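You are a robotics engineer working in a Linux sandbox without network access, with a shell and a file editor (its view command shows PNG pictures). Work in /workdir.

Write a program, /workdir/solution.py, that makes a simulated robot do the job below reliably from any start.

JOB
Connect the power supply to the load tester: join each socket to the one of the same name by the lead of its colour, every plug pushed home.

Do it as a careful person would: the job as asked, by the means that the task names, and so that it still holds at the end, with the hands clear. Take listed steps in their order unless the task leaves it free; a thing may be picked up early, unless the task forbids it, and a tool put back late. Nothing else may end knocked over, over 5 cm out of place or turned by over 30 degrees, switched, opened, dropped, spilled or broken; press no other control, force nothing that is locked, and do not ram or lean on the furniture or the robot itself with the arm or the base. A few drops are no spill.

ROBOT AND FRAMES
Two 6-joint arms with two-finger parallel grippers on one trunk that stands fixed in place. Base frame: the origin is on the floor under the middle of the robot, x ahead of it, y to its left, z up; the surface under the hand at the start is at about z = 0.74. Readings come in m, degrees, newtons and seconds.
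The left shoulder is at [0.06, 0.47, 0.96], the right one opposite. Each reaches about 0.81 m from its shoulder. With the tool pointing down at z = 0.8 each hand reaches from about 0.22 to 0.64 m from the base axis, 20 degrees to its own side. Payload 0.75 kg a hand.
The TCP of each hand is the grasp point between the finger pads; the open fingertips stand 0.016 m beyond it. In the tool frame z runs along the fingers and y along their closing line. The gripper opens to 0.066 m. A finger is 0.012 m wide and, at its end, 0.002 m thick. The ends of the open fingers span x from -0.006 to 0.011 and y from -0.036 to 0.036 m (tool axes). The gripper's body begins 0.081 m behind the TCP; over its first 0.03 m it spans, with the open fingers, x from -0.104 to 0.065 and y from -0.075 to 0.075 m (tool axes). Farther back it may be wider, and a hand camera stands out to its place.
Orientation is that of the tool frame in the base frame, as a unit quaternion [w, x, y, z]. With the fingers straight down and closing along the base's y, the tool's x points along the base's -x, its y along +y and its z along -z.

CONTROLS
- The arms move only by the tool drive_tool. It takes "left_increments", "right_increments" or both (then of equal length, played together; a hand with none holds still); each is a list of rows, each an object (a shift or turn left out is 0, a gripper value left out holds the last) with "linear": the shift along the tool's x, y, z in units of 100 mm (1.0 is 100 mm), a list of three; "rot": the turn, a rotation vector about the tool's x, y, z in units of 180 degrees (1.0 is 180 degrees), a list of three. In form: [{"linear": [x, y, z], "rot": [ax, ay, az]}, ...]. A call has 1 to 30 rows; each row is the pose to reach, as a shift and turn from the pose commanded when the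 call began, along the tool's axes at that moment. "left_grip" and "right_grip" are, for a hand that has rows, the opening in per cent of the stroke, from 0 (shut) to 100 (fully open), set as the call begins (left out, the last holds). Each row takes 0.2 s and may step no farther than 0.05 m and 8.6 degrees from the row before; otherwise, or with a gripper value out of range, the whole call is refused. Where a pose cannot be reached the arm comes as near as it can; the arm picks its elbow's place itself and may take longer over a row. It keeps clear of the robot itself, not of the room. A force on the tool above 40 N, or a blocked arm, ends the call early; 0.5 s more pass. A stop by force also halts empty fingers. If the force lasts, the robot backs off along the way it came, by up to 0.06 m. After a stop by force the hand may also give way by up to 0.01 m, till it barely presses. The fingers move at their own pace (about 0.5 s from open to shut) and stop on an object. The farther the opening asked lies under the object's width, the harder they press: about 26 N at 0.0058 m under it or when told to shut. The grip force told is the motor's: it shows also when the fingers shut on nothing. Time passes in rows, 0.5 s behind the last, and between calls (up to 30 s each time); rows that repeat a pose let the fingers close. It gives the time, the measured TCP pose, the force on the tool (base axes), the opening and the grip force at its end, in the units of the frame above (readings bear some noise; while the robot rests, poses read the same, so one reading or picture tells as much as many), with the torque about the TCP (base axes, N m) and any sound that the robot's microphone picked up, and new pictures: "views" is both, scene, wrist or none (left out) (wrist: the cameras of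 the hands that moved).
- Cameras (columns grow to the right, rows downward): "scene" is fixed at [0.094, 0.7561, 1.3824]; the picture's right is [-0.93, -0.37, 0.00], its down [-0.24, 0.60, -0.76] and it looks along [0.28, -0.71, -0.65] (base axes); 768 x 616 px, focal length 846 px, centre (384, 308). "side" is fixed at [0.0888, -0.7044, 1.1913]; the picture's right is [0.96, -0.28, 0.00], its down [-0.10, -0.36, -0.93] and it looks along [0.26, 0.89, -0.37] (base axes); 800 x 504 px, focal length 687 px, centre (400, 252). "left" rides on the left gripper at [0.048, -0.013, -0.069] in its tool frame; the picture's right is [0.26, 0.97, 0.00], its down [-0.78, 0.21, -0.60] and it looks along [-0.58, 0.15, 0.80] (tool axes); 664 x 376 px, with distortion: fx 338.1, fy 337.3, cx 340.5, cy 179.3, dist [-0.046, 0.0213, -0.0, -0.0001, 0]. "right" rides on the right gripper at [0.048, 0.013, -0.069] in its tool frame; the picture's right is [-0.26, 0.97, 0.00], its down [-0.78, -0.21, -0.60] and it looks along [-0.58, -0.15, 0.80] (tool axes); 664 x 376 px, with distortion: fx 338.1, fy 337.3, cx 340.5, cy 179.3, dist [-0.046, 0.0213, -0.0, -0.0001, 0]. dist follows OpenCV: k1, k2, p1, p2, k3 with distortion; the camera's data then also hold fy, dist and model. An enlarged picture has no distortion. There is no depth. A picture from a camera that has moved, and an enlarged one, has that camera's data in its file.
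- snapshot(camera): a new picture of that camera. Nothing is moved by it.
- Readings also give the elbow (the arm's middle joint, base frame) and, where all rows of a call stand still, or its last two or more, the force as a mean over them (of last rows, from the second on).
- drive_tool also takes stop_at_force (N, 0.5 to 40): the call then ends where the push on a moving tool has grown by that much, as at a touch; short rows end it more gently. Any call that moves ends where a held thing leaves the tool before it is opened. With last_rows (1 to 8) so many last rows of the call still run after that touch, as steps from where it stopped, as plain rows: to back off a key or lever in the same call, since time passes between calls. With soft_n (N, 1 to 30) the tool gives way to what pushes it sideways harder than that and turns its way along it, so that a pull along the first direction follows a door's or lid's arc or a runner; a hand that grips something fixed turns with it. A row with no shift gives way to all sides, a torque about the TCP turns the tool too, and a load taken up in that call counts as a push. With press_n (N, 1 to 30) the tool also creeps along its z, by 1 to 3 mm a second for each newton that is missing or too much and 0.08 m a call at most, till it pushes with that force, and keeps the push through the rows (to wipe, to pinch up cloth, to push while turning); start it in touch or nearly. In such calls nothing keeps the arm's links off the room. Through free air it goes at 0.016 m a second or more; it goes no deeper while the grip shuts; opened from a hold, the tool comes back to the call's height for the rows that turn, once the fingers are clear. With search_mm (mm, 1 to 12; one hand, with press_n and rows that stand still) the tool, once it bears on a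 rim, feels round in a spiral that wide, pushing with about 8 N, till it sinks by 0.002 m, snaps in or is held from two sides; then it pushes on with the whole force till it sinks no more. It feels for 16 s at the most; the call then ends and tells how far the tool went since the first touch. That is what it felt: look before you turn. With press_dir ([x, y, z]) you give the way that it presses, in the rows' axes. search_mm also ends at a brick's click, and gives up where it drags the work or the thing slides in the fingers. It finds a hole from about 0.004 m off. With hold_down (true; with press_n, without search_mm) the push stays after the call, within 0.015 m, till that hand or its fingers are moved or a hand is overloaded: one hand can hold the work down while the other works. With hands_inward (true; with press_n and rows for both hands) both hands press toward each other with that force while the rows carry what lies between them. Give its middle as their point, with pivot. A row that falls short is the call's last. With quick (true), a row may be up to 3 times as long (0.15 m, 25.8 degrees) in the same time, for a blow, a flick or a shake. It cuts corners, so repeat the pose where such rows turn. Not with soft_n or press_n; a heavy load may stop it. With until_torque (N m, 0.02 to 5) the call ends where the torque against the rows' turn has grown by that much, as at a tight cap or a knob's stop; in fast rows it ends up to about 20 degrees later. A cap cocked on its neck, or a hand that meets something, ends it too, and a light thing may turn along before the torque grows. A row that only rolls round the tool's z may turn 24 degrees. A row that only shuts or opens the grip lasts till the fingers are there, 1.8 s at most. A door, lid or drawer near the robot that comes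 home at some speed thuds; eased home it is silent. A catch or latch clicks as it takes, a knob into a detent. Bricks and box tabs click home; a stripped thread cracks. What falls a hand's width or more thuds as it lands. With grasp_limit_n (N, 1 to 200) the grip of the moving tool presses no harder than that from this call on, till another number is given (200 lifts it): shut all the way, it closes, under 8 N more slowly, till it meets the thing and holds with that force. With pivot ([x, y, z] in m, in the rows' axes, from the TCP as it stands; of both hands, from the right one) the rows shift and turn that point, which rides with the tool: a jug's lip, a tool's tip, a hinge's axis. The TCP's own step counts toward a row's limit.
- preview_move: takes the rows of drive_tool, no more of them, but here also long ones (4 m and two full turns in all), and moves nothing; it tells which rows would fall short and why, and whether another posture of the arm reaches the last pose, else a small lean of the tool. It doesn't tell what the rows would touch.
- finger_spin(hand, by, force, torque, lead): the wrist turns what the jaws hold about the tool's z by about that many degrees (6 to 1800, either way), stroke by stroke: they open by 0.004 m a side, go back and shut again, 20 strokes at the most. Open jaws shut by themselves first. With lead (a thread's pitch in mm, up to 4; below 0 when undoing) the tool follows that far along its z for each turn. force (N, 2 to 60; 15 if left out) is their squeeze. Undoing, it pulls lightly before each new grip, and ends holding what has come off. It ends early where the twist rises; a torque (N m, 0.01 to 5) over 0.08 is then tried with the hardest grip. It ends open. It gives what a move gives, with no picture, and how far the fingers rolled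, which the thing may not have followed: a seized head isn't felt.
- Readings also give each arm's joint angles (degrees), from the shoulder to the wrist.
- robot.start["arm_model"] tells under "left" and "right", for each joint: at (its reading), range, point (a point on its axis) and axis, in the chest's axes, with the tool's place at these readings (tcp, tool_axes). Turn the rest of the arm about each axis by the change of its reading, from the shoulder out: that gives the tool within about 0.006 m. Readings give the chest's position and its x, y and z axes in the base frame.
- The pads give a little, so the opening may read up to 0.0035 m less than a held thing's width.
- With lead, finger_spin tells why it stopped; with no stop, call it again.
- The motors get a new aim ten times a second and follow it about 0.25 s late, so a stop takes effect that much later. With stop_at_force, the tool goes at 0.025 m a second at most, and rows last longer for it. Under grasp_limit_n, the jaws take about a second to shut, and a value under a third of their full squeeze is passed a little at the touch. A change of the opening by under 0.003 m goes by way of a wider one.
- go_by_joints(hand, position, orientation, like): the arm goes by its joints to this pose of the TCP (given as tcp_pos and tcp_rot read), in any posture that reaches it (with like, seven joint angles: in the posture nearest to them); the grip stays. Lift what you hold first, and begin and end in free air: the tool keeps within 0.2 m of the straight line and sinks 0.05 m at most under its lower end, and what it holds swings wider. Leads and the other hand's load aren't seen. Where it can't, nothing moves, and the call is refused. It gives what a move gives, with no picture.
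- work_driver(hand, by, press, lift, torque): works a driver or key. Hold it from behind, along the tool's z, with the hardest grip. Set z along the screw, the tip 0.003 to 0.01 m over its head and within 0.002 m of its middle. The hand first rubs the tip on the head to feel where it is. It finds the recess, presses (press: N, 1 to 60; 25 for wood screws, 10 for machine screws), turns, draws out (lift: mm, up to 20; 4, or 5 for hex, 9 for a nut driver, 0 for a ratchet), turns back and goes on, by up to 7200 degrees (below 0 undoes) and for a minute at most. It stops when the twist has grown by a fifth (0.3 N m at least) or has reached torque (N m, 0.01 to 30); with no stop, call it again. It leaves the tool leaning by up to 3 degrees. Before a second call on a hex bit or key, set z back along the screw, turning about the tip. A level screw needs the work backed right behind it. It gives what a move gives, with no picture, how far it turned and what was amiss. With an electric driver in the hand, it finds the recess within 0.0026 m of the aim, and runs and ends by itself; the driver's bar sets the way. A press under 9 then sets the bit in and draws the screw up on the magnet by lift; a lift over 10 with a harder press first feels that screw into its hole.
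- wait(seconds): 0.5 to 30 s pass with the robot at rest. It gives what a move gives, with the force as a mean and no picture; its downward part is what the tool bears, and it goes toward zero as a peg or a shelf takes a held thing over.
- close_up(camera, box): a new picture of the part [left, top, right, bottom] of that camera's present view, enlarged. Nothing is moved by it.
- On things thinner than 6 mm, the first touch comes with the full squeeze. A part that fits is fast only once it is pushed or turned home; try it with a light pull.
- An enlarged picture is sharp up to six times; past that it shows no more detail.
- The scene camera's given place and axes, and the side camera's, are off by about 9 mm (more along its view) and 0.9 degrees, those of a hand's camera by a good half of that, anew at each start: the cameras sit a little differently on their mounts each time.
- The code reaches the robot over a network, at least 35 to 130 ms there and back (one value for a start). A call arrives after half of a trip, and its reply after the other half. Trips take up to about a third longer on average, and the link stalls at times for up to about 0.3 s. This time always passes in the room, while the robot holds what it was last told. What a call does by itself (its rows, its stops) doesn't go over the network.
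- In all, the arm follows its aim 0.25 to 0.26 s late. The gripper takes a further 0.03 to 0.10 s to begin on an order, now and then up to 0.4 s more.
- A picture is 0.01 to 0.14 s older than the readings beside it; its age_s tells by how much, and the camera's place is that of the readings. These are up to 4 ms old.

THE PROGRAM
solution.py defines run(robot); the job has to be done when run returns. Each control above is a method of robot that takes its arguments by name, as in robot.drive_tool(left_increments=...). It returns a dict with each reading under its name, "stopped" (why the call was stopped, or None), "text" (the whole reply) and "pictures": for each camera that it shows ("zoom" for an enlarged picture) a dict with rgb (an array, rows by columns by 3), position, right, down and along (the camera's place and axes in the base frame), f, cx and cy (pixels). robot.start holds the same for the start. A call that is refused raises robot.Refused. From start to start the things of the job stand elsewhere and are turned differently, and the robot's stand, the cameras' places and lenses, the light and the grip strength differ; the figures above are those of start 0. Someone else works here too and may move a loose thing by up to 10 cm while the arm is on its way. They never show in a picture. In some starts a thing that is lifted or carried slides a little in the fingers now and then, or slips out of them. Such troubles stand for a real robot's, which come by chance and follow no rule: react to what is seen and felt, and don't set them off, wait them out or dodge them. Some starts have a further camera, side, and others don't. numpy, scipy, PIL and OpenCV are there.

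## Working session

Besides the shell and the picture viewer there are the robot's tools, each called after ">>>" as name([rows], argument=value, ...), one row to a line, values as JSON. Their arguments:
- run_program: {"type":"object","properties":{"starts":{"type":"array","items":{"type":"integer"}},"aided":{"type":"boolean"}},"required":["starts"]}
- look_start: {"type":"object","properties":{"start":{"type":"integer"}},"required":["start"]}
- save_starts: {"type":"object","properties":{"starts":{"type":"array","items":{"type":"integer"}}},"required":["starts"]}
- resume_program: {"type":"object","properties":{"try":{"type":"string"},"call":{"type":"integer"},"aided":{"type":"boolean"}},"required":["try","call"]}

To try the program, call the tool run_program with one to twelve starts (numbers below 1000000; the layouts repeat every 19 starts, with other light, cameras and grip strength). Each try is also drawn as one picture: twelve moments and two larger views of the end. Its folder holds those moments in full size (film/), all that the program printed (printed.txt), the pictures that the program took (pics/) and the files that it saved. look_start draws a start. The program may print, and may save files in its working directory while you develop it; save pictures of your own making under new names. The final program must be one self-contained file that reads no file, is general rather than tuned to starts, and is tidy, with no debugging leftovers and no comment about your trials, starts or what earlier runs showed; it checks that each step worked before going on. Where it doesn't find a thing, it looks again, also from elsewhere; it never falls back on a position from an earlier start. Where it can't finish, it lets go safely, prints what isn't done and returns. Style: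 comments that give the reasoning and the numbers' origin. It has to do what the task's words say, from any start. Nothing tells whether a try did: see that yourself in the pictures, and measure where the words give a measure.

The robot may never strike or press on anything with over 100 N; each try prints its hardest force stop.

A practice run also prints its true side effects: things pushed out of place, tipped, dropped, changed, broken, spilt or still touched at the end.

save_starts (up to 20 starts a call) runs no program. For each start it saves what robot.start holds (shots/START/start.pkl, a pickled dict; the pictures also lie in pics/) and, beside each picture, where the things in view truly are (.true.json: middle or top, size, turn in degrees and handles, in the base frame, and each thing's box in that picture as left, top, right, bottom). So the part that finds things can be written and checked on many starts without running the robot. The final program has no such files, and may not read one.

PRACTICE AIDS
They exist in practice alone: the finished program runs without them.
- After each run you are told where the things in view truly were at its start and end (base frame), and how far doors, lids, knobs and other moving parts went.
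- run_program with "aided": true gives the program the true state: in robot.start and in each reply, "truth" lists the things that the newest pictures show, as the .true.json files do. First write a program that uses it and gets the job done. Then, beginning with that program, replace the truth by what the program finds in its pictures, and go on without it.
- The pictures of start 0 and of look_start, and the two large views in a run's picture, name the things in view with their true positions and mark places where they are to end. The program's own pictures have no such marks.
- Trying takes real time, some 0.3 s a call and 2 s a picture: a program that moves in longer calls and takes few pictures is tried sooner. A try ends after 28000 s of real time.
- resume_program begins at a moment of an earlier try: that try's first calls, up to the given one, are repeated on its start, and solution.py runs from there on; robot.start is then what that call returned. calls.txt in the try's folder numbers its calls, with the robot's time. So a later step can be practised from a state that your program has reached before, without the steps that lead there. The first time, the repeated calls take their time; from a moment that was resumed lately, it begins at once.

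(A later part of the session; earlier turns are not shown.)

```bash
cd /workdir; ls; ls dev; ls runs; wc -l dev/p*.py dev/e6.py dev/rec.py; cat dev/build.sh
```

```text
__pycache__
dev
pics
runs
shots
solution.py
start0
v
base.py
build.sh
e1.py
e2.py
e3.py
e4.py
e5.py
e6.py
lib.py
mont.py
old_p2.py
old_panelfit.py
p1.py
p2.py
p3.py
p4.py
p5.py
rec.py
t1.py
t2.py
t3.py
t4.py
t5.py
t6.py
t7.py
t8.py
t9.py
vis0.py
002_start0
003_start10
003_start5
004_start5
005_start10
005_start8
006_start3
007_start5
  132 dev/p1.py
  339 dev/p2.py
   69 dev/p3.py
  294 dev/p4.py
  147 dev/p5.py
   52 dev/e6.py
   43 dev/rec.py
 1076 total
#!/bin/bash
# build.sh [experiment]: the parts, an experiment's run() if given, and the recorder
cd /workdir; cat dev/p[0-9]*.py ${1:+dev/$1.py} dev/rec.py > solution.py; python3 -m py_compile solution.py && wc -l solution.py
```

```bash
cd /workdir; cat dev/p1.py dev/p2.py
```

```text
import itertools

import cv2
import numpy as np
from scipy import ndimage
from scipy.optimize import least_squares
from scipy.spatial import ConvexHull, cKDTree
from scipy.spatial.transform import Rotation

MM = 0.001
DEG = np.pi / 180
HANDS = ('left', 'right')
UP = np.array([0.0, 0.0, 1.0])


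# ---------------------------------------------------------------- poses
# A pose is a 4 x 4 matrix. A step is six numbers, a shift and a rotation
# vector, in the pose's own axes.

def pose(position=(0, 0, 0), rotation=np.eye(3)):
    T = np.eye(4)
    T[:3, :3], T[:3, 3] = rotation, position
    return T


def turn(vector):
    return cv2.Rodrigues(np.asarray(vector, float))[0]


def turned(yaw=0.0, pitch=0.0, roll=0.0):
    return turn((0, 0, yaw)) @ turn((0, pitch, 0)) @ turn((roll, 0, 0))


def inverse(T):
    return pose(-T[:3, :3].T @ T[:3, 3], T[:3, :3].T)


def stepped(T, step):
    return T @ pose(step[:3], turn(step[3:]))


def step_to(A, B):
    D = inverse(A) @ B
    return np.r_[D[:3, 3], Rotation.from_matrix(D[:3, :3]).as_rotvec()]


def between(A, B, share):
    return stepped(A, share * step_to(A, B))


def shifted(T, shift):
    return pose(shift) @ T


def place(T, points):
    return np.asarray(points) @ T[:3, :3].T + T[:3, 3]


def heading(T):
    return np.arctan2(T[1, 0], T[0, 0])


def wrap(angle):
    return (angle + np.pi) % (2 * np.pi) - np.pi


def norm(v):
    return np.linalg.norm(v, axis=-1)


def unit(v):
    return v / np.maximum(norm(v), 1e-12)[..., None]


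def carried(T):
    """The matrix that turns a step of T's parent frame into the same step in T's axes."""
    R = T[:3, :3].T
    return np.block([[R, -R @ np.cross(np.eye(3), T[:3, 3])], [np.zeros((3, 3)), R]])


def tool_axes(lean):
    """Fingers closing along y and pointing down, leaning their tips towards +x."""
    return turned(pitch=-lean) @ np.diag([-1.0, 1.0, -1.0])


class Chain:
    """One arm's kinematics, from the model that the robot gives at the start."""

    def __init__(self, model, chest):
        real = [k for k, axis in enumerate(model['axis']) if np.any(axis)]
        self.real = real
        self.limits = np.array(model['range'])[real] * DEG
        self.axes = unit(np.array(model['axis'], float)[real])
        self.points = np.array(model['point'])[real] + chest
        axes = Rotation.from_matrix(np.array(model['tool_axes']).T).as_matrix()
        self.tool = pose(np.array(model['tcp']) + chest, axes)
        # Turn every joint back to its zero, where the arm stands upright.
        frames = self.links(-np.array(model['at'])[real] * DEG)
        self.axes = np.einsum('kij,kj->ki', frames[:, :3, :3], self.axes)
        self.points = np.array([place(F, p) for F, p in zip(frames, self.points)])
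        self.tool = frames[-1] @ self.tool
        self.shoulder, elbow, wrist = self.points[[1, 2, 4]]
        self.upper, self.fore = norm(elbow - self.shoulder), norm(wrist - elbow)
        self.crank = np.arctan2(*(elbow - self.shoulder)[[0, 2]])
        self.wrist = place(inverse(self.tool), wrist)

    def links(self, q):
        frames, T = [], np.eye(4)
        for axis, point, angle in zip(self.axes, self.points, q):
            R = turn(axis * angle)
            T = T @ pose(point - R @ point, R)
            frames.append(T)
        return np.array(frames)

    def forward(self, q):
        return self.links(q)[-1] @ self.tool

    def joints(self, T):
        """The elbow-up joint angles for a tool pose, or None if it is too far."""
        w = place(T, self.wrist) - self.shoulder
        out, far = np.hypot(w[0], w[1]), norm(w)
        cosine = (self.upper ** 2 + far ** 2 - self.fore ** 2) / (2 * self.upper * far)
        if abs(cosine) > 1:
            return None
        upper = np.arctan2(out, w[2]) - np.arccos(cosine)
        fore = np.arctan2(out - self.upper * np.sin(upper), w[2] - self.upper * np.cos(upper))
        swing = np.arctan2(w[1], w[0])
        M = turned(swing, fore).T @ T[:3, :3] @ self.tool[:3, :3].T
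        spin = np.sign(self.axes[:, 2])
        return np.array([swing * spin[0], upper - self.crank, fore - upper + self.crank,
                         np.arctan2(M[1, 2], M[0, 2]) * spin[3], np.arccos(np.clip(M[2, 2], -1, 1)),
                         np.arctan2(M[2, 1], -M[2, 0]) * spin[5]])


# ---------------------------------------------------------------- the things
# Sizes in mm, measured in close-up pictures of the parts.

COLOURS = ('orange', 'blue', 'red', 'yellow', 'green')
DARK = len(COLOURS)  # the fingers' "colour"
# Hue and how far it may stray, in degrees. Overexposed yellow drifts to 60.
HUES = {'red': (1, 11), 'orange': (24, 9), 'yellow': (49, 14), 'green': (132, 20), 'blue': (220, 16)}
# A box's frame: on the table under the middle of its panel, x into the box.
BOXES = {'supply': (140, 150, 86), 'tester': (110, 260, 58)}  # depth, width, height
SOCKETS = {
    'supply': {'orange': (46.7, 26.0), 'blue': (-6.0, 26.0), 'red': (-52.6, 26.0),
               'yellow': (14.3, 62.2), 'green': (-30.3, 62.2)},
    'tester': {'orange': (98.8, 27.0), 'yellow': (42.2, 27.0), 'blue': (-6.4, 27.0),
               'green': (-52.9, 27.0), 'red': (-103.5, 27.0)}}
WIDTH = {'orange': 42.4, 'blue': 17.2, 'red': 25.6, 'yellow': 21.4, 'green': 13.0}
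NOSE_HEIGHT = {c: 6.0 if c == 'red' else 9.6 for c in COLOURS}
FRAME_HEIGHT = {c: 16.7 if c == 'red' else 20.4 for c in COLOURS}
FRAME_RIM = 6.6
P = dict(front=12.9, back=-12.9, r=1.2, bw=1.6, bh=5.0, tail=-21.0, tw=3.6, nose=22.6, nw=2.1, grow=-0.05, hh=6.45)
F = dict(x0=-1.5, x1=8.2, y0=0.05, t=2.6, zt=16.0, a=0.358, b=0.207, c=0.098, d=0.416)


def socket_at(box, colour):
    return np.array([0.0, *SOCKETS[box][colour]]) * MM


class Solid:
    """A convex body between two rectangles that stand across one axis. Each rectangle
    is given as its place on that axis and its ranges on the other two, in mm."""

    def __init__(self, axis, first, second):
        corners = [np.insert([u, v], axis, at) for at, us, vs in (first, second) for u in us for v in vs]
        self.corners = np.array(corners, float) * MM
        # Corners are numbered in binary; a face is the four that agree in one bit.
        faces = [self.corners[[k for k in range(8) if (k >> bit & 1) == side]] for bit in range(3) for side in (0, 1)]
        normals = unit(np.array([np.cross(f[3] - f[0], f[2] - f[1]) for f in faces]))
        middles = np.mean(faces, 1)
        self.normals = normals * np.sign(((middles - self.corners.mean(0)) * normals).sum(1))[:, None]
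        self.offsets = (self.normals * middles).sum(1)

    def outline(self, eye, pitch, trim, bevel=0.0):
        """Points on the silhouette as seen from `eye`: rows of place, direction, the way
        out and the edge's number. Corners are left out by `trim`."""
        facing, rows = self.normals @ eye > self.offsets, [np.zeros((0, 10))]
        for k, bit in itertools.product(range(8), range(3)):
            sides = [2 * b + (k >> b & 1) for b in range(3) if b != bit]
            if k >> bit & 1 or facing[sides[0]] == facing[sides[1]]:
                continue
            a, b = self.corners[[k, k | 1 << bit]]
            along, length = unit(b - a), norm(b - a) - 2 * trim * MM
            count = max(2, int(round(length / MM / pitch)))
            points = (a + b) / 2 + np.outer((np.arange(count) + 0.5) / count - 0.5, along) * length
            ridge = self.normals[sides].sum(0)
            out = unit(np.cross(along, a - eye))
            out *= np.sign(out @ ridge)
            rows.append(np.c_[points + bevel * MM * (out - ridge), np.tile([*along, *out, 3 * k + bit], (count, 1))])
        return np.concatenate(rows)

    def entry(self, eye, points, grown=0.0):
        """Where the ray from `eye` through each point enters, as a share of the way to
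        the point; infinite where it misses."""
        speed = (points - eye) @ self.normals.T
        share = (self.offsets + grown * MM - self.normals @ eye) / np.where(np.abs(speed) < 1e-12, 1e-12, speed)
        enter = np.where(speed < 0, share, 0).max(-1)
        return np.where(enter <= np.where(speed >= 0, share, np.inf).min(-1), enter, np.inf)


class Edges:
    """Points on a thing's edges, each with the edge's direction, the way out of the
    coloured patch, the edge's number and the patch's colour."""

    def __init__(self, rows):
        self.rows = rows
        self.points, self.along, self.out = rows[:, :3], rows[:, 3:6], rows[:, 6:9]
        self.segment, self.colour = rows[:, 9].astype(int), rows[:, 10].astype(int)

    def only(self, chosen):
        return Edges(self.rows[chosen])


def tinted(rows, colour, first=0):
    return np.c_[rows[:, :9], rows[:, 9] + first, np.full(len(rows), colour)]


class Panel:
    """A box's panel. Its edges are those of the sockets' coloured frames."""
    depth = 2.5

    def __init__(self, box):
        rows = []
        for k, colour in enumerate(COLOURS):
            y, z = SOCKETS[box][colour]
            w, h = (WIDTH[colour] + FRAME_RIM) / 2, FRAME_HEIGHT[colour] / 2
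            frame = Solid(0, *((x, (y - w, y + w), (z - h, z + h)) for x in (0, 1)))
            rows.append(tinted(frame.outline(socket_at(box, colour) - (1e3, 0, 0), 1.5, 2), k, 24 * k))
        self.frames = Edges(np.concatenate(rows))
        depth, width, height = BOXES[box]
        self.case = Solid(0, *((x, (-width / 2, width / 2), (0, height)) for x in (0, depth)))

    def edges(self, eye):
        return self.frames


class Plug:
    """A plug's shape, about its middle, with x along its nose: a cream nose, a coloured
    body with rounded edges, and a black boot that tapers to the cable."""
    depth = 1.5

    def __init__(self, colour):
        def section(x, half_width, half_height):
            return x, (-half_width, half_width), (-half_height, half_height)

        self.colour, half, nose = COLOURS.index(colour), WIDTH[colour] / 2, NOSE_HEIGHT[colour] / 2
        self.body = Solid(0, section(P['back'], half + P['grow'], P['hh']), section(P['front'], half + P['grow'], P['hh']))
        self.nose = Solid(0, section(P['front'], half - P['nw'], nose), section(P['nose'], half - P['nw'], nose))
        self.boot = Solid(0, section(P['tail'], P['tw'], P['tw']), section(P['back'], half - P['bw'], P['bh']))
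        self.stub = Solid(0, section(P['tail'] - 10, 2.5, 2.5), section(P['tail'], 2.5, 2.5))
        self.parts = (self.body, self.stub, self.boot, self.nose)

    def edges(self, eye):
        """Where the body's colour ends: its own silhouette, and the other parts' before it."""
        rows = self.body.outline(eye, 1.0, 1.5, P['r'])
        free = [part.entry(eye, rows[:, :3], 0.5) > 1 for part in (self.nose, self.boot)]
        found = [tinted(rows[free[0] & free[1]], self.colour)]
        for k, part in enumerate((self.nose, self.boot)):
            rows = part.outline(eye, 1.0, 1.0) * np.r_[np.ones(6), -np.ones(3), 1]
            behind = self.body.entry(eye, rows[:, :3] - 0.8 * MM * rows[:, 6:9])
            found.append(tinted(rows[(behind > 0.98) & (behind < np.inf)], self.colour, 24 * (k + 1)))
        return Edges(np.concatenate(found))


class Fingers:
    """The two fingers at some opening, in the tool frame."""
    depth = 1.5

    def __init__(self, opening, length=30):
        def section(up, side):
            inner = opening / MM / 2 + F['y0']
            return (F['zt'] - up, (F['x0'] - F['a'] * up, F['x1'] + F['b'] * up),
                    (side * (inner + F['c'] * up), side * (inner + F['t'] + F['d'] * up)))

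        self.top = (F['zt'] - length) * MM
        self.solids = [Solid(2, section(0, side), section(length, side)) for side in (-1, 1)]

    def edges(self, eye):
        rows = np.concatenate([tinted(solid.outline(eye, 1.0, 0.5), DARK, 24 * k)
                               for k, solid in enumerate(self.solids)])
        return Edges(rows[rows[:, 2] > self.top + 1e-5])


# ---------------------------------------------------------------- pictures

def colour_scores(rgb):
    """For each pixel and each of COLOURS, 0 to 1: how surely it has that colour. The last
    score is darkness, as a logarithm, so that its steps don't depend on the exposure."""
    hsv = cv2.cvtColor(np.float32(rgb) / 255, cv2.COLOR_RGB2HSV)
    vivid = np.clip((hsv[..., 1] - 0.24) / 0.16, 0, 1) * np.clip((hsv[..., 1] * hsv[..., 2] - 0.04) / 0.04, 0, 1)
    scores = []
    for colour in COLOURS:
        hue, spread = HUES[colour]
        off = np.abs((hsv[..., 0] - hue + 180) % 360 - 180)
        scores.append(vivid * np.clip((spread - off) / 4 + 0.5, 0, 1))
    return np.stack(scores + [-np.log(np.clip(hsv[..., 2], 0.2, 0.6))], -1)


def sample(image, uv):
    uv = np.float32(uv)
    return cv2.remap(image, uv[..., 0], uv[..., 1], cv2.INTER_LINEAR, borderMode=cv2.BORDER_REPLICATE)


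class View:
    """A picture with its camera's lens. `screens` lists what is known to block the sight:
    (solid, the camera's pose in that solid's frame, margin in mm)."""

    def __init__(self, picture):
        self.rgb = np.float32(picture['rgb'])
        self.size = np.array(self.rgb.shape[1::-1])
        self.f = np.array([picture['f'], picture.get('fy', picture['f'])])
        # The centre is given from the picture's corner; pixels are counted by their middles.
        self.centre = np.array([picture['cx'], picture['cy']]) - 0.5
        self.k1, self.k2 = picture.get('dist', (0, 0))[:2]
        axes = np.array([picture['right'], picture['down'], picture['along']]).T
        self.read = pose(picture['position'], Rotation.from_matrix(axes).as_matrix())
        self.screens = []

    def project(self, X):
        xy = X[..., :2] / np.maximum(X[..., 2:], 1e-3)
        r2 = np.minimum((xy ** 2).sum(-1, keepdims=True), 3.0)
        return xy * (1 + self.k1 * r2 + self.k2 * r2 ** 2) * self.f + self.centre

    def rays(self, uv):
        bent = (np.asarray(uv, float) - self.centre) / self.f
        xy = bent
        for _ in range(4):
            r2 = (xy ** 2).sum(-1, keepdims=True)
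            xy = bent / (1 + self.k1 * r2 + self.k2 * r2 ** 2)
        return unit(np.concatenate([xy, np.ones_like(xy[..., :1])], -1))

    def shows(self, X):
        """Which points, in the camera's axes, are in the picture and not hidden."""
        uv = self.project(X)
        seen = ((uv >= 3) & (uv <= self.size - 4)).all(-1) & (X[..., 2] > 0.01)
        for solid, camera, margin in self.screens:
            seen &= solid.entry(camera[:3, 3], place(camera, X), margin) >= 1
        return seen


def find_edges(view, uv, normal, colour, reach, depth):
    """Look along each normal, up to `reach` pixels, for the place where its colour ends.
    The colour is to fill `depth` pixels before it. Gives the offsets and their worth."""
    side = int(np.clip(depth, 2, 5))
    steps = np.arange(-reach - side, reach + side + 1)
    scores = colour_scores(sample(view.rgb, uv[:, None] + steps[:, None] * normal[:, None]))
    total = np.cumsum(scores[np.arange(len(uv)), :, colour], 1)
    total = np.pad(total, ((0, 0), (1, 0)))
    fall = (2 * total[:, side:-side] - total[:, :-2 * side] - total[:, 2 * side:]) / side
    places = np.arange(fall.shape[1]) - reach - 0.5
    best = np.argmax(fall - 0.3 * (places / (reach + 1)) ** 2, 1)
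    offset, worth = places[best], fall[np.arange(len(uv)), best]
    # Finer: where the pixels are half way between the colours on the two sides.
    half = min(side + 0.5, 3.0)
    steps = np.linspace(-half, half, 13)
    for _ in range(2):
        line = sample(view.rgb, uv[:, None] + (offset[:, None] + steps)[..., None] * normal[:, None])
        line = line - 0.7 * line.mean(-1, keepdims=True)
        inner, outer = line[:, :2].mean(1), line[:, -2:].mean(1)
        change = inner - outer
        share = np.einsum('nkc,nc->nk', line - outer[:, None], change) / ((change ** 2).sum(1)[:, None] + 1)
        share = np.clip(share, -0.2, 1.2)
        offset = offset + np.clip((share.mean(1) - 0.5) * 2 * half * 13 / 12, -1.5, 1.5)
    return offset, np.clip((worth - 0.25) / 0.3, 0, 1) * np.clip(norm(change) / 12, 0, 1)


class Fit:
    """A thing's pose in a camera's axes, what the picture alone tells of it (the
    curvature and slope of its misfit for a step), and how many edge points were found."""

    def __init__(self, T, information, pull, found, expected):
        self.T, self.information, self.pull = T, information, pull
        self.found, self.expected, self.share = found, expected, found / max(expected, 1)


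def fit_edges(view, thing, T, prior, spread, reaches=(4, 2, 1, 0.5)):
    """Move the pose T till the thing's edges lie on the picture's. `prior` is the pose
    believed beforehand and `spread` the covariance of a step from it. The search narrows
    through `reaches`, in mm."""
    stiffness = np.linalg.inv(spread)
    for reach in reaches:
        edges = thing.edges(inverse(T)[:3, 3])
        edges = edges.only(view.shows(place(T, edges.points)))
        points = edges.points
        if len(points) < 6:
            return Fit(T, np.zeros((6, 6)), np.zeros(6), 0, len(points))
        scale = view.f[0] * MM / place(T, points.mean(0))[2]
        pixels = int(np.clip(round(reach * scale), 2, 150))
        uv, along, out = (view.project(place(T, points + 1e-4 * way)) for way in (0, edges.along, edges.out))
        normal = unit(along - uv)[:, ::-1] * (1, -1)
        normal *= np.where((normal * (out - uv)).sum(1) < 0, -1, 1)[:, None]
        offset, worth = find_edges(view, uv, normal, edges.colour, pixels, thing.depth * scale)
        target = uv + offset[:, None] * normal
        # The points of one edge share its error, so together they count as two or three.
        crowd = np.maximum(np.bincount(edges.segment)[edges.segment] / 2.5, 1)
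        noise = np.hypot(0.2, 0.04 * scale)

        def misses(pose_):
            return ((view.project(place(pose_, points)) - target) * normal).sum(1)

        for narrowing in (0.7, 0.45, 0.3, 0.2):
            miss = misses(T)
            J = np.stack([(misses(stepped(T, d)) - miss) / 1e-5 for d in np.eye(6) * 1e-5], 1)
            band = max(pixels * narrowing, 2 * noise)
            weight = worth / (1 + (miss / band) ** 2) ** 2 / crowd / max(noise, band / 3) ** 2
            information = J.T @ (weight[:, None] * J)
            pull = J.T @ (weight * miss)
            step = -np.linalg.solve(information + stiffness, pull + stiffness @ step_to(prior, T))
            T = stepped(T, step)
    hit = (worth > 0.3) & (np.abs(misses(T)) < max(0.9, 0.25 * scale))
    fit = Fit(T, information, pull + information @ step, int(hit.sum()), len(points))
    fit.edges, fit.hit, fit.target, fit.normal, fit.worth, fit.miss = edges, hit, target, normal, worth, misses(T) / scale  # dev
    return fit


def spread_of(shift, angle):
    return np.diag(np.r_[np.ones(3) * shift * MM, np.ones(3) * angle * DEG] ** 2)


def frame_blobs(view):
    """Hollow patches of colour, as (colour, ray to the middle, angular width)."""
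    blobs, scores = [], colour_scores(view.rgb)
    for k, colour in enumerate(COLOURS):
        mask = np.uint8(scores[..., k] > 0.4)
        for contour in cv2.findContours(mask, cv2.RETR_EXTERNAL, cv2.CHAIN_APPROX_SIMPLE)[0]:
            hull = cv2.convexHull(contour)
            moments = cv2.moments(hull)
            if moments['m00'] < 40:
                continue
            middle = np.array([moments['m10'], moments['m01']]) / moments['m00']
            core = middle + 0.25 * (hull[:, 0] - middle)
            if sample(np.float32(mask), core[None]).mean() < 0.35:
                blobs.append((colour, view.rays(middle), max(cv2.minAreaRect(hull)[1]) / view.f[0]))
    return blobs


def find_panel(view, camera, box, table):
    """Find a box by its pattern of frames, knowing only that it stands on the table and
    faces the robot. Gives its Fit, or None."""
    blobs, best, R = frame_blobs(view), None, camera[:3, :3].T
    tried = set()
    for pair in itertools.combinations(blobs, 2):
        if pair[0][0] == pair[1][0]:
            continue
        across = [np.eye(3) - np.outer(ray, ray) for _, ray, _ in pair]
        shift = -np.linalg.solve(sum(across) + 1e-9 * np.eye(3),
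                                 sum(A @ R @ socket_at(box, b[0]) for A, b in zip(across, pair)))
        T = pose(shift, R)
        if shift[2] < 0.03 or abs((camera @ T)[2, 3] - table) > 0.06:
            continue
        matched = {}
        for k, (colour, ray, width) in enumerate(blobs):
            X = place(T, socket_at(box, colour))
            size = width * norm(X) / MM / (WIDTH[colour] + FRAME_RIM)
            if norm(X - ray * (X @ ray)) < 0.011 and 0.5 < size < 1.9:
                matched[colour] = k
        key = tuple(sorted(matched.values()))
        if len(matched) < 3 or key in tried:
            continue
        tried.add(key)

        def misses(step):
            X = place(stepped(T, step), [socket_at(box, blobs[k][0]) for k in key])
            return np.r_[(unit(X) - [blobs[k][1] for k in key]).ravel() / 0.004, step[3:] / (4 * DEG)]

        near = stepped(T, least_squares(misses, np.zeros(6), loss='soft_l1', x_scale=0.01).x)
        fit = fit_edges(view, Panel(box), near, T, spread_of(40, 5))
        if fit.found > 70 and (best is None or fit.found > best.found):
            best = fit
    return best
```

```bash
cd /workdir; cat dev/p3.py dev/p4.py
```

```text
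def plug_patches(view, camera, colour, level):
    """Patches of a lead's colour that are thicker than its cable, each as the point where
    the ray through its middle meets that level. The cable's radius is 3 mm and the thinnest
    plug's half width 6.5 mm; the threshold lies between them."""
    mask = np.uint8(colour_scores(view.rgb)[..., COLOURS.index(colour)] > 0.45)
    mask = cv2.morphologyEx(mask, cv2.MORPH_CLOSE, np.ones((3, 3), np.uint8))
    radius = cv2.distanceTransform(mask, cv2.DIST_L2, 5) - 0.5
    rows, columns = np.nonzero(radius > 2)
    rays = view.rays(np.c_[columns, rows])
    far = (level - camera[2, 3]) / np.minimum(rays @ camera[2, :3], -1e-3)
    thick = (radius[rows, columns] * far * rays[:, 2] ** 1.5 / view.f[0] > 4.4 * MM) & (far < 1.0)
    core = np.zeros_like(mask)
    core[rows[thick], columns[thick]] = 1
    labels = cv2.connectedComponents(core)[1][rows, columns]
    return [place(camera, (rays * far[:, None])[labels == k].mean(0)) for k in np.unique(labels[thick])]


class Patch:
    """The pixels about a place in a picture, to compare a plug's looks with."""

    def __init__(self, view, middle, colour):
        across = unit(np.cross(middle, (0, 1, 0)))
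        grid = np.stack(np.meshgrid(*[np.arange(-33, 34, 1.75) * MM] * 2), -1).reshape(-1, 2)
        points = middle + grid @ [across, np.cross(unit(middle), across)]
        self.points = points[view.shows(points)]
        rgb = sample(view.rgb, view.project(np.r_[self.points, [middle]])[None])
        self.tint = colour_scores(rgb)[0, :-1, colour]
        self.light = rgb[0, :-1].max(-1)

    def likeness(self, plug, T):
        """0 to 1: body and cable coloured, nothing of that colour round them, the boot
        darker than the nose. Also the share of the body that has its colour."""
        back = inverse(T)
        points = place(back, self.points)
        entries = np.array([part.entry(back[:3, 3], points) for part in plug.parts])
        label = np.where(entries.min(0) < np.inf, entries.argmin(0), 4)

        def mean(values, part, unseen):
            return (values[label == part].sum() + unseen) / ((label == part).sum() + 1)

        body = mean(self.tint, 0, 0)
        stray = self.tint[label >= 2].sum() / ((label == 0).sum() + 20)
        usual = mean(self.light, 0, 100)
        contrast = np.clip((mean(self.light, 3, 0.7 * usual) - mean(self.light, 2, 0.7 * usual)) / usual, -0.5, 0.5)
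        return 0.5 * (body - stray) + 0.2 * mean(self.tint, 1, 0.5) + 0.6 * contrast, body


def find_plugs(view, camera, colour, table, wanted):
    """The plugs of that colour that lie on the table at places which `wanted` accepts.
    Gives their Fits, each with a `likeness`."""
    plug, fits, back = Plug(colour), [], inverse(camera)
    for point in plug_patches(view, camera, colour, table + 7.5 * MM):
        if not wanted(point) or not view.shows(place(back, point)):
            continue
        patch = Patch(view, place(back, point), plug.colour)
        guesses = [back @ pose(point - MM * UP, turned(yaw)) for yaw in np.arange(0, 360, 15) * DEG]
        guess = max(guesses, key=lambda T: patch.likeness(plug, T)[0])
        # Flat on the table, or propped up by a cable: the latter has to show in the picture.
        flat, propped = (np.diag([8 * MM, 8 * MM, lift * MM, tilt * DEG, tilt * DEG, 25 * DEG]) ** 2
                         for lift, tilt in ((1.0, 1.5), (4.0, 12.0)))
        fit = fit_edges(view, plug, guess, guess, flat, (5, 3, 1.5, 0.7))
        other = fit_edges(view, plug, fit.T, guess, propped, (3, 2, 1.2, 0.7))
        if other.share > fit.share + 0.15:
            fit = other
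        fit.likeness, fit.covered = patch.likeness(plug, fit.T)
        fits.append(fit)
    return fits


# ---------------------------------------------------------------- the arms

STROKE = 66 * MM


def read_pose(reply, hand):
    w, *xyz = reply[hand + '_tcp_rot']
    return pose(reply[hand + '_tcp_pos'], Rotation.from_quat([*xyz, w]).as_matrix())


class Arm:
    """Where one hand truly is, and what to command to bring it somewhere.

    The joints read some degrees off and the camera sits some millimetres off; `errors` and
    `mount` hold what the pictures have told of that. A joint also rests short of its command:
    by `sag`, and by `slack` against the way it last went. Both are learnt from each move."""

    def __init__(self, hand, start):
        self.hand = hand
        self.chain = Chain(start['arm_model'][hand], np.array(start['chest position']))
        self.errors = np.zeros(12)  # six joint offsets, and a step at the flange
        self.told = inverse(read_pose(start, hand)) @ View(start['pictures'][hand]).read
        self.mount, self.pictures = self.told, 1
        # First guesses, from a staircase of small commands; the shoulder carries the most.
        self.sag = np.array([0, 1.0, 0.4, 0, 0, 0]) * DEG
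        self.slack = np.array([0.2, 0.75, 0.45, 0.2, 0.2, 0.15]) * DEG
        self.doubt = np.tile(np.diag([0.3 * DEG, 0.15 * DEG]) ** 2, (6, 1, 1))
        self.way = np.zeros(6)
        self.grip = None  # the pose of a held plug in the tool frame
        self.note(start)
        self.lose_command()

    def note(self, reply):
        self.read = read_pose(reply, self.hand)
        q = self.chain.joints(self.read)
        self.q = np.array(reply[self.hand + '_joint angles'])[self.chain.real] * DEG if q is None else q
        self.opening = reply[self.hand + '_width']
        self.force = np.array(reply.get(self.hand + '_mean force', reply[self.hand + '_force']))

    def lose_command(self):
        """The robot has changed the command by itself: take it to be where the arm rests."""
        self.command, self.known = self.chain.forward(self.q - self.sag), False
        self.doubt[:, 0, 0] += self.slack ** 2

    def tool_at(self, q):
        return stepped(self.chain.forward(q + self.errors[:6]), self.errors[6:])

    @property
    def tool(self):
        return self.tool_at(self.q)

    def joints_for(self, T):
        q = self.chain.joints(T @ inverse(stepped(np.eye(4), self.errors[6:])))
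        return None if q is None else q - self.errors[:6]

    def margin(self, T):
        """How far a pose keeps every joint from its end and the wrist from going straight.
        The robot itself stays about 4 degrees short of a joint's end."""
        q = self.joints_for(T)
        if q is None:
            return -1.0
        low, high = self.chain.limits.T
        return min(min((q - low).min(), (high - q).min()) - 4 * DEG, q[4] - 6 * DEG)

    def commands(self, poses):
        """The commands that lead the tool through these poses, each just beyond the slack."""
        last, commands = self.q, []
        for T in poses:
            q = self.joints_for(T)
            if q is None:
                raise Setback(f'the {self.hand} arm cannot reach')
            self.way = np.clip(self.way + (q - last) / (0.03 * DEG), -1, 1)
            commands.append(self.chain.forward(q - self.sag + self.way * self.slack))
            last = q
        return commands

    def learn(self, before):
        """A Kalman step for each joint's sag and slack. Rest places scatter by about 0.15
        degrees, more after a long move, and the sag changes with the posture."""
        asked = self.chain.joints(self.command)
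        if asked is None:
            return
        surprise = self.q - asked - self.sag + self.way * self.slack
        for j, moved in enumerate(np.abs(self.q - before)):
            doubt = self.doubt[j] + np.diag([0.04 * DEG + 0.01 * moved, 0.02 * DEG]) ** 2
            h = np.array([1, -self.way[j]])
            gain = doubt @ h / (h @ doubt @ h + ((0.1 if j < 3 else 0.3) * DEG + 0.01 * moved) ** 2)
            self.sag[j] += gain[0] * surprise[j]
            self.slack[j] = np.clip(self.slack[j] + gain[1] * surprise[j], 0, 2 * DEG)
            self.doubt[j] = doubt - np.outer(gain, h @ doubt)

    def view(self, picture):
        """A picture of this hand's camera, with the joint angles at which it was taken."""
        view = View(picture)
        self.pictures += 1
        self.told = between(self.told, inverse(self.read) @ view.read, 1 / self.pictures)
        q = self.chain.joints(view.read @ inverse(self.told))
        view.arm, view.q, view.opening = self, self.q if q is None else q, self.opening
        view.screens = self.screens(1.0)
        return view

    def screens(self, margin):
        return [(solid, self.mount, margin) for solid in Fingers(self.opening, 75).solids]

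    def camera(self, view):
        return self.tool_at(view.q) @ self.mount

    def levers(self, q, T):
        """How the pose T, as seen from the hand, steps with each of the arm's errors."""
        frames = self.chain.links(q + self.errors[:6])
        axes = np.einsum('kij,kj->ki', frames[:, :3, :3], self.chain.axes)
        points = np.array([place(F, p) for F, p in zip(frames, self.chain.points)])
        joints = carried(T) @ np.c_[np.cross(points, axes), axes].T
        return -np.c_[joints, carried(inverse(self.tool_at(q)) @ T)]


class Setback(Exception):
    """A step didn't work out; the job goes on from a fresh look."""


class Rig:
    """Moves the arms through true poses."""

    def __init__(self, robot):
        self.robot = robot
        self.left, self.right = self.arms = [Arm(hand, robot.start) for hand in HANDS]
        self.reply = robot.start

    def note(self, reply):
        self.reply = reply
        for arm in self.arms:
            arm.note(reply)

    def sync(self, arm):
        """Rows count from the commanded pose, which a move by the joints sets outright."""
        if arm.known:
            return
        x, y, z, w = Rotation.from_matrix(arm.command[:3, :3]).as_quat()
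        try:
            self.note(self.robot.go_by_joints(hand=arm.hand, position=arm.command[:3, 3].tolist(), orientation=[w, x, y, z]))
            arm.known = not self.reply['stopped']
        except self.robot.Refused:
            pass

    def drive(self, routes, pace=30, hold=0, openings=None, look=False, touching=False, **options):
        """Take the arms through their lists of poses together, `pace` mm a row. Gives the
        arms' new Views if asked to look. `touching` says that something may hold an arm back."""
        rows = {arm: [arm.tool] for arm in routes}
        for leg in range(max(map(len, routes.values()))):
            ends = {arm: (rows[arm][-1], route[min(leg, len(route) - 1)]) for arm, route in routes.items()}
            steps = [step_to(*pair) for pair in ends.values()]
            # A row may turn by 8.6 degrees; 6 leave room for taking up the slack.
            count = max(max(norm(s[:3]) / MM / pace, norm(s[3:]) / DEG / min(6, pace / 2)) for s in steps)
            count = max(1, int(np.ceil(count)))
            for arm, pair in ends.items():
                rows[arm] += [between(*pair, k / count) for k in range(1, count + 1)]
        commands = {arm: arm.commands(poses[1:] + poses[-1:] * hold) for arm, poses in rows.items()}
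        before = {arm: arm.q for arm in routes}
        if self.send(commands, openings, look, **options) and not touching:
            for arm in routes:
                arm.learn(before[arm])
        return self.views(routes) if look else None

    def send(self, commands, openings=None, look=False, **options):
        """Send commanded poses, 30 rows a call. Tells whether all were played."""
        total = len(next(iter(commands.values())))
        for first in range(0, total, 30):
            for arm, poses in commands.items():
                steps = [step_to(arm.command, T) for T in poses[first:first + 30]]
                options[arm.hand + '_increments'] = [
                    {'linear': (s[:3] * 10).tolist(), 'rot': (s[3:] / np.pi).tolist()} for s in steps]
                if openings and arm in openings:
                    options[arm.hand + '_grip'] = float(np.clip(100 * openings[arm] / STROKE, 0, 100))
            last = first + 30 >= total
            try:
                self.note(self.robot.drive_tool(views='wrist' if look and last else 'none', **options))
            except self.robot.Refused as refusal:
                raise Setback(f'a move was refused: {refusal}')
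            short = any(str(value).startswith('row ') for value in self.reply.values() if isinstance(value, str))
            for arm, poses in commands.items():
                arm.command = poses[first:first + 30][-1]
                if self.reply['stopped'] or short or 'press_n' in options:
                    arm.lose_command()
            if self.reply['stopped'] or short:
                print('cut short', self.reply['stopped'], [k for k, v in self.reply.items() if isinstance(v, str) and v.startswith('row ')])  # dev
                return False
        return True

    def views(self, arms):
        pictures = self.reply.get('pictures') or {}
        return {arm: arm.view(pictures.get(arm.hand) or self.robot.snapshot(camera=arm.hand)['pictures'][arm.hand])
                for arm in arms}

    def rest(self, arms, rows=1, openings=None, look=False, **options):
        """Hold the commands, to work the fingers or to take pictures of a still scene."""
        self.send({arm: [arm.command] * rows for arm in arms}, openings, look, **options)
        return self.views(arms) if look else None

    def settle(self, goals, tolerance, tries=4, at=(0, 0, 0.016)):
        """Correct till the tool's point `at` is within `tolerance` mm of where its goal has it."""
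        for _ in range(tries):
            off = {arm: [T] for arm, T in goals.items() if norm(place(arm.tool, at) - place(T, at)) > tolerance * MM}
            if not off:
                break
            self.drive(off, pace=6, hold=1)


# ---------------------------------------------------------------- the bench

# Play in the gears scatters each joint by about this much between pictures.
PLAY = np.array([0.04, 0.04, 0.04, 0.1, 0.1, 0.1]) * DEG
TABLE = 0.74


class Bench:
    """The boxes' poses and the arms' errors, adjusted together to all sightings of the panels."""

    def __init__(self, arms):
        self.arms, self.panels = arms, {box: Panel(box) for box in BOXES}
        self.boxes, self.sightings = {}, []

    def fit_fingers(self, arm, views):
        """The camera's true place on the hand, from the outlines of the open fingers."""
        prior, spread = inverse(arm.told), spread_of(6, 0.4)
        fits = [fit_edges(view, Fingers(view.opening), prior, prior, spread, (12, 8, 5, 3, 1.5, 0.7)) for view in views]
        best = max(fits, key=lambda fit: fit.found).T
        fits = [fit_edges(view, Fingers(view.opening), best, prior, spread, (1.5, 0.7)) for view in views]
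        fits = [fit for fit in fits if fit.share > 0.4]
        stiffness = np.linalg.inv(spread)
        pull = stiffness @ step_to(prior, best) + sum(f.pull + f.information @ step_to(f.T, best) for f in fits)
        arm.mount = inverse(stepped(best, -np.linalg.solve(stiffness + sum(f.information for f in fits), pull)))
        return len(fits)

    def search(self, view):
        """Sight the panels by their patterns alone, as long as the arm's errors are unknown."""
        camera = view.arm.camera(view)
        for box in BOXES:
            fit = find_panel(view, camera, box, TABLE)
            if fit and fit.share > 0.45:
                self.boxes.setdefault(box, pose(place(camera, fit.T[:3, 3]) * (1, 1, 0) + TABLE * UP))
                self.sightings.append((view.arm, view.q, box, fit))

    def sight(self, view, box, reaches=(3, 1.5, 0.7)):
        """Fit a panel where it is expected. Gives its pose as the arm's model has to take it
        at this posture, and the Fit."""
        camera = view.arm.camera(view)
        levers = view.arm.levers(view.q, self.boxes[box])[:, :6]
        spread = levers @ np.diag((2 * PLAY) ** 2) @ levers.T + spread_of(0.5, 0.05)
        expected = inverse(camera) @ self.boxes[box]
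        fit = fit_edges(view, self.panels[box], expected, expected, spread, reaches)
        if fit.found < 12 or fit.share < 0.35:
            return self.boxes[box], fit
        self.sightings.append((view.arm, view.q, box, fit))
        return camera @ fit.T, fit

    def adjust(self):
        """Gauss-Newton over twelve errors an arm and a box's x, y, z and yaw."""
        # The wrist joints read degrees off, the big ones tenths; the boxes stand on the table.
        arm_spread = np.r_[np.array([0.3, 0.5, 0.5, 3, 3, 3]) * DEG, np.array([1.5, 1, 2.5]) * MM, np.full(3, 0.4 * DEG)]
        stiffness = 1 / np.r_[np.tile(arm_spread, 2), np.tile([1, 1, 0.7 * MM, 3 * DEG], 2)] ** 2
        for round_ in range(6):
            off = np.zeros(32)
            off[:24] = np.concatenate([arm.errors for arm in self.arms])
            for box, T in self.boxes.items():
                off[24 + 4 * list(BOXES).index(box):][:4] = 0, 0, T[2, 3] - TABLE, heading(T)
            curvature, slope = np.diag(stiffness), stiffness * off
            self.misfits = []  # dev
            for arm, q, box, fit in self.sightings:
                levers = arm.levers(q, self.boxes[box])
                J = np.zeros((6, 32))
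                J[:, 12 * self.arms.index(arm):][:, :12] = levers
                J[[0, 1, 2, 5], 24 + 4 * list(BOXES).index(box) + np.arange(4)] = 1
                play = levers[:, :6] @ np.diag(PLAY ** 2) @ levers[:, :6].T + spread_of(0.15, 0.05)
                soften = np.linalg.inv(np.eye(6) + fit.information @ play)
                step = step_to(fit.T, inverse(arm.tool_at(q) @ arm.mount) @ self.boxes[box])
                information, pull = soften @ fit.information, soften @ (fit.pull + fit.information @ step)
                misfit = step @ information @ step
                weight = 1 / (1 + misfit / (25 if round_ > 2 else 2500))
                self.misfits.append(misfit)  # dev
                curvature, slope = curvature + weight * J.T @ information @ J, slope + weight * J.T @ pull
            change = -np.linalg.solve(curvature, slope)
            for k, arm in enumerate(self.arms):
                arm.errors = arm.errors + change[12 * k:][:12]
            for box, T in self.boxes.items():
                x, y, z, yaw = change[24 + 4 * list(BOXES).index(box):][:4]
                self.boxes[box] = stepped(T, np.array([x, y, z, 0, 0, yaw]))

    def socket(self, box, colour):
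        return self.boxes[box] @ pose(socket_at(box, colour))

    def screens(self, camera):
        return [(self.panels[box].case, inverse(T) @ camera, 0.0) for box, T in self.boxes.items()]
```

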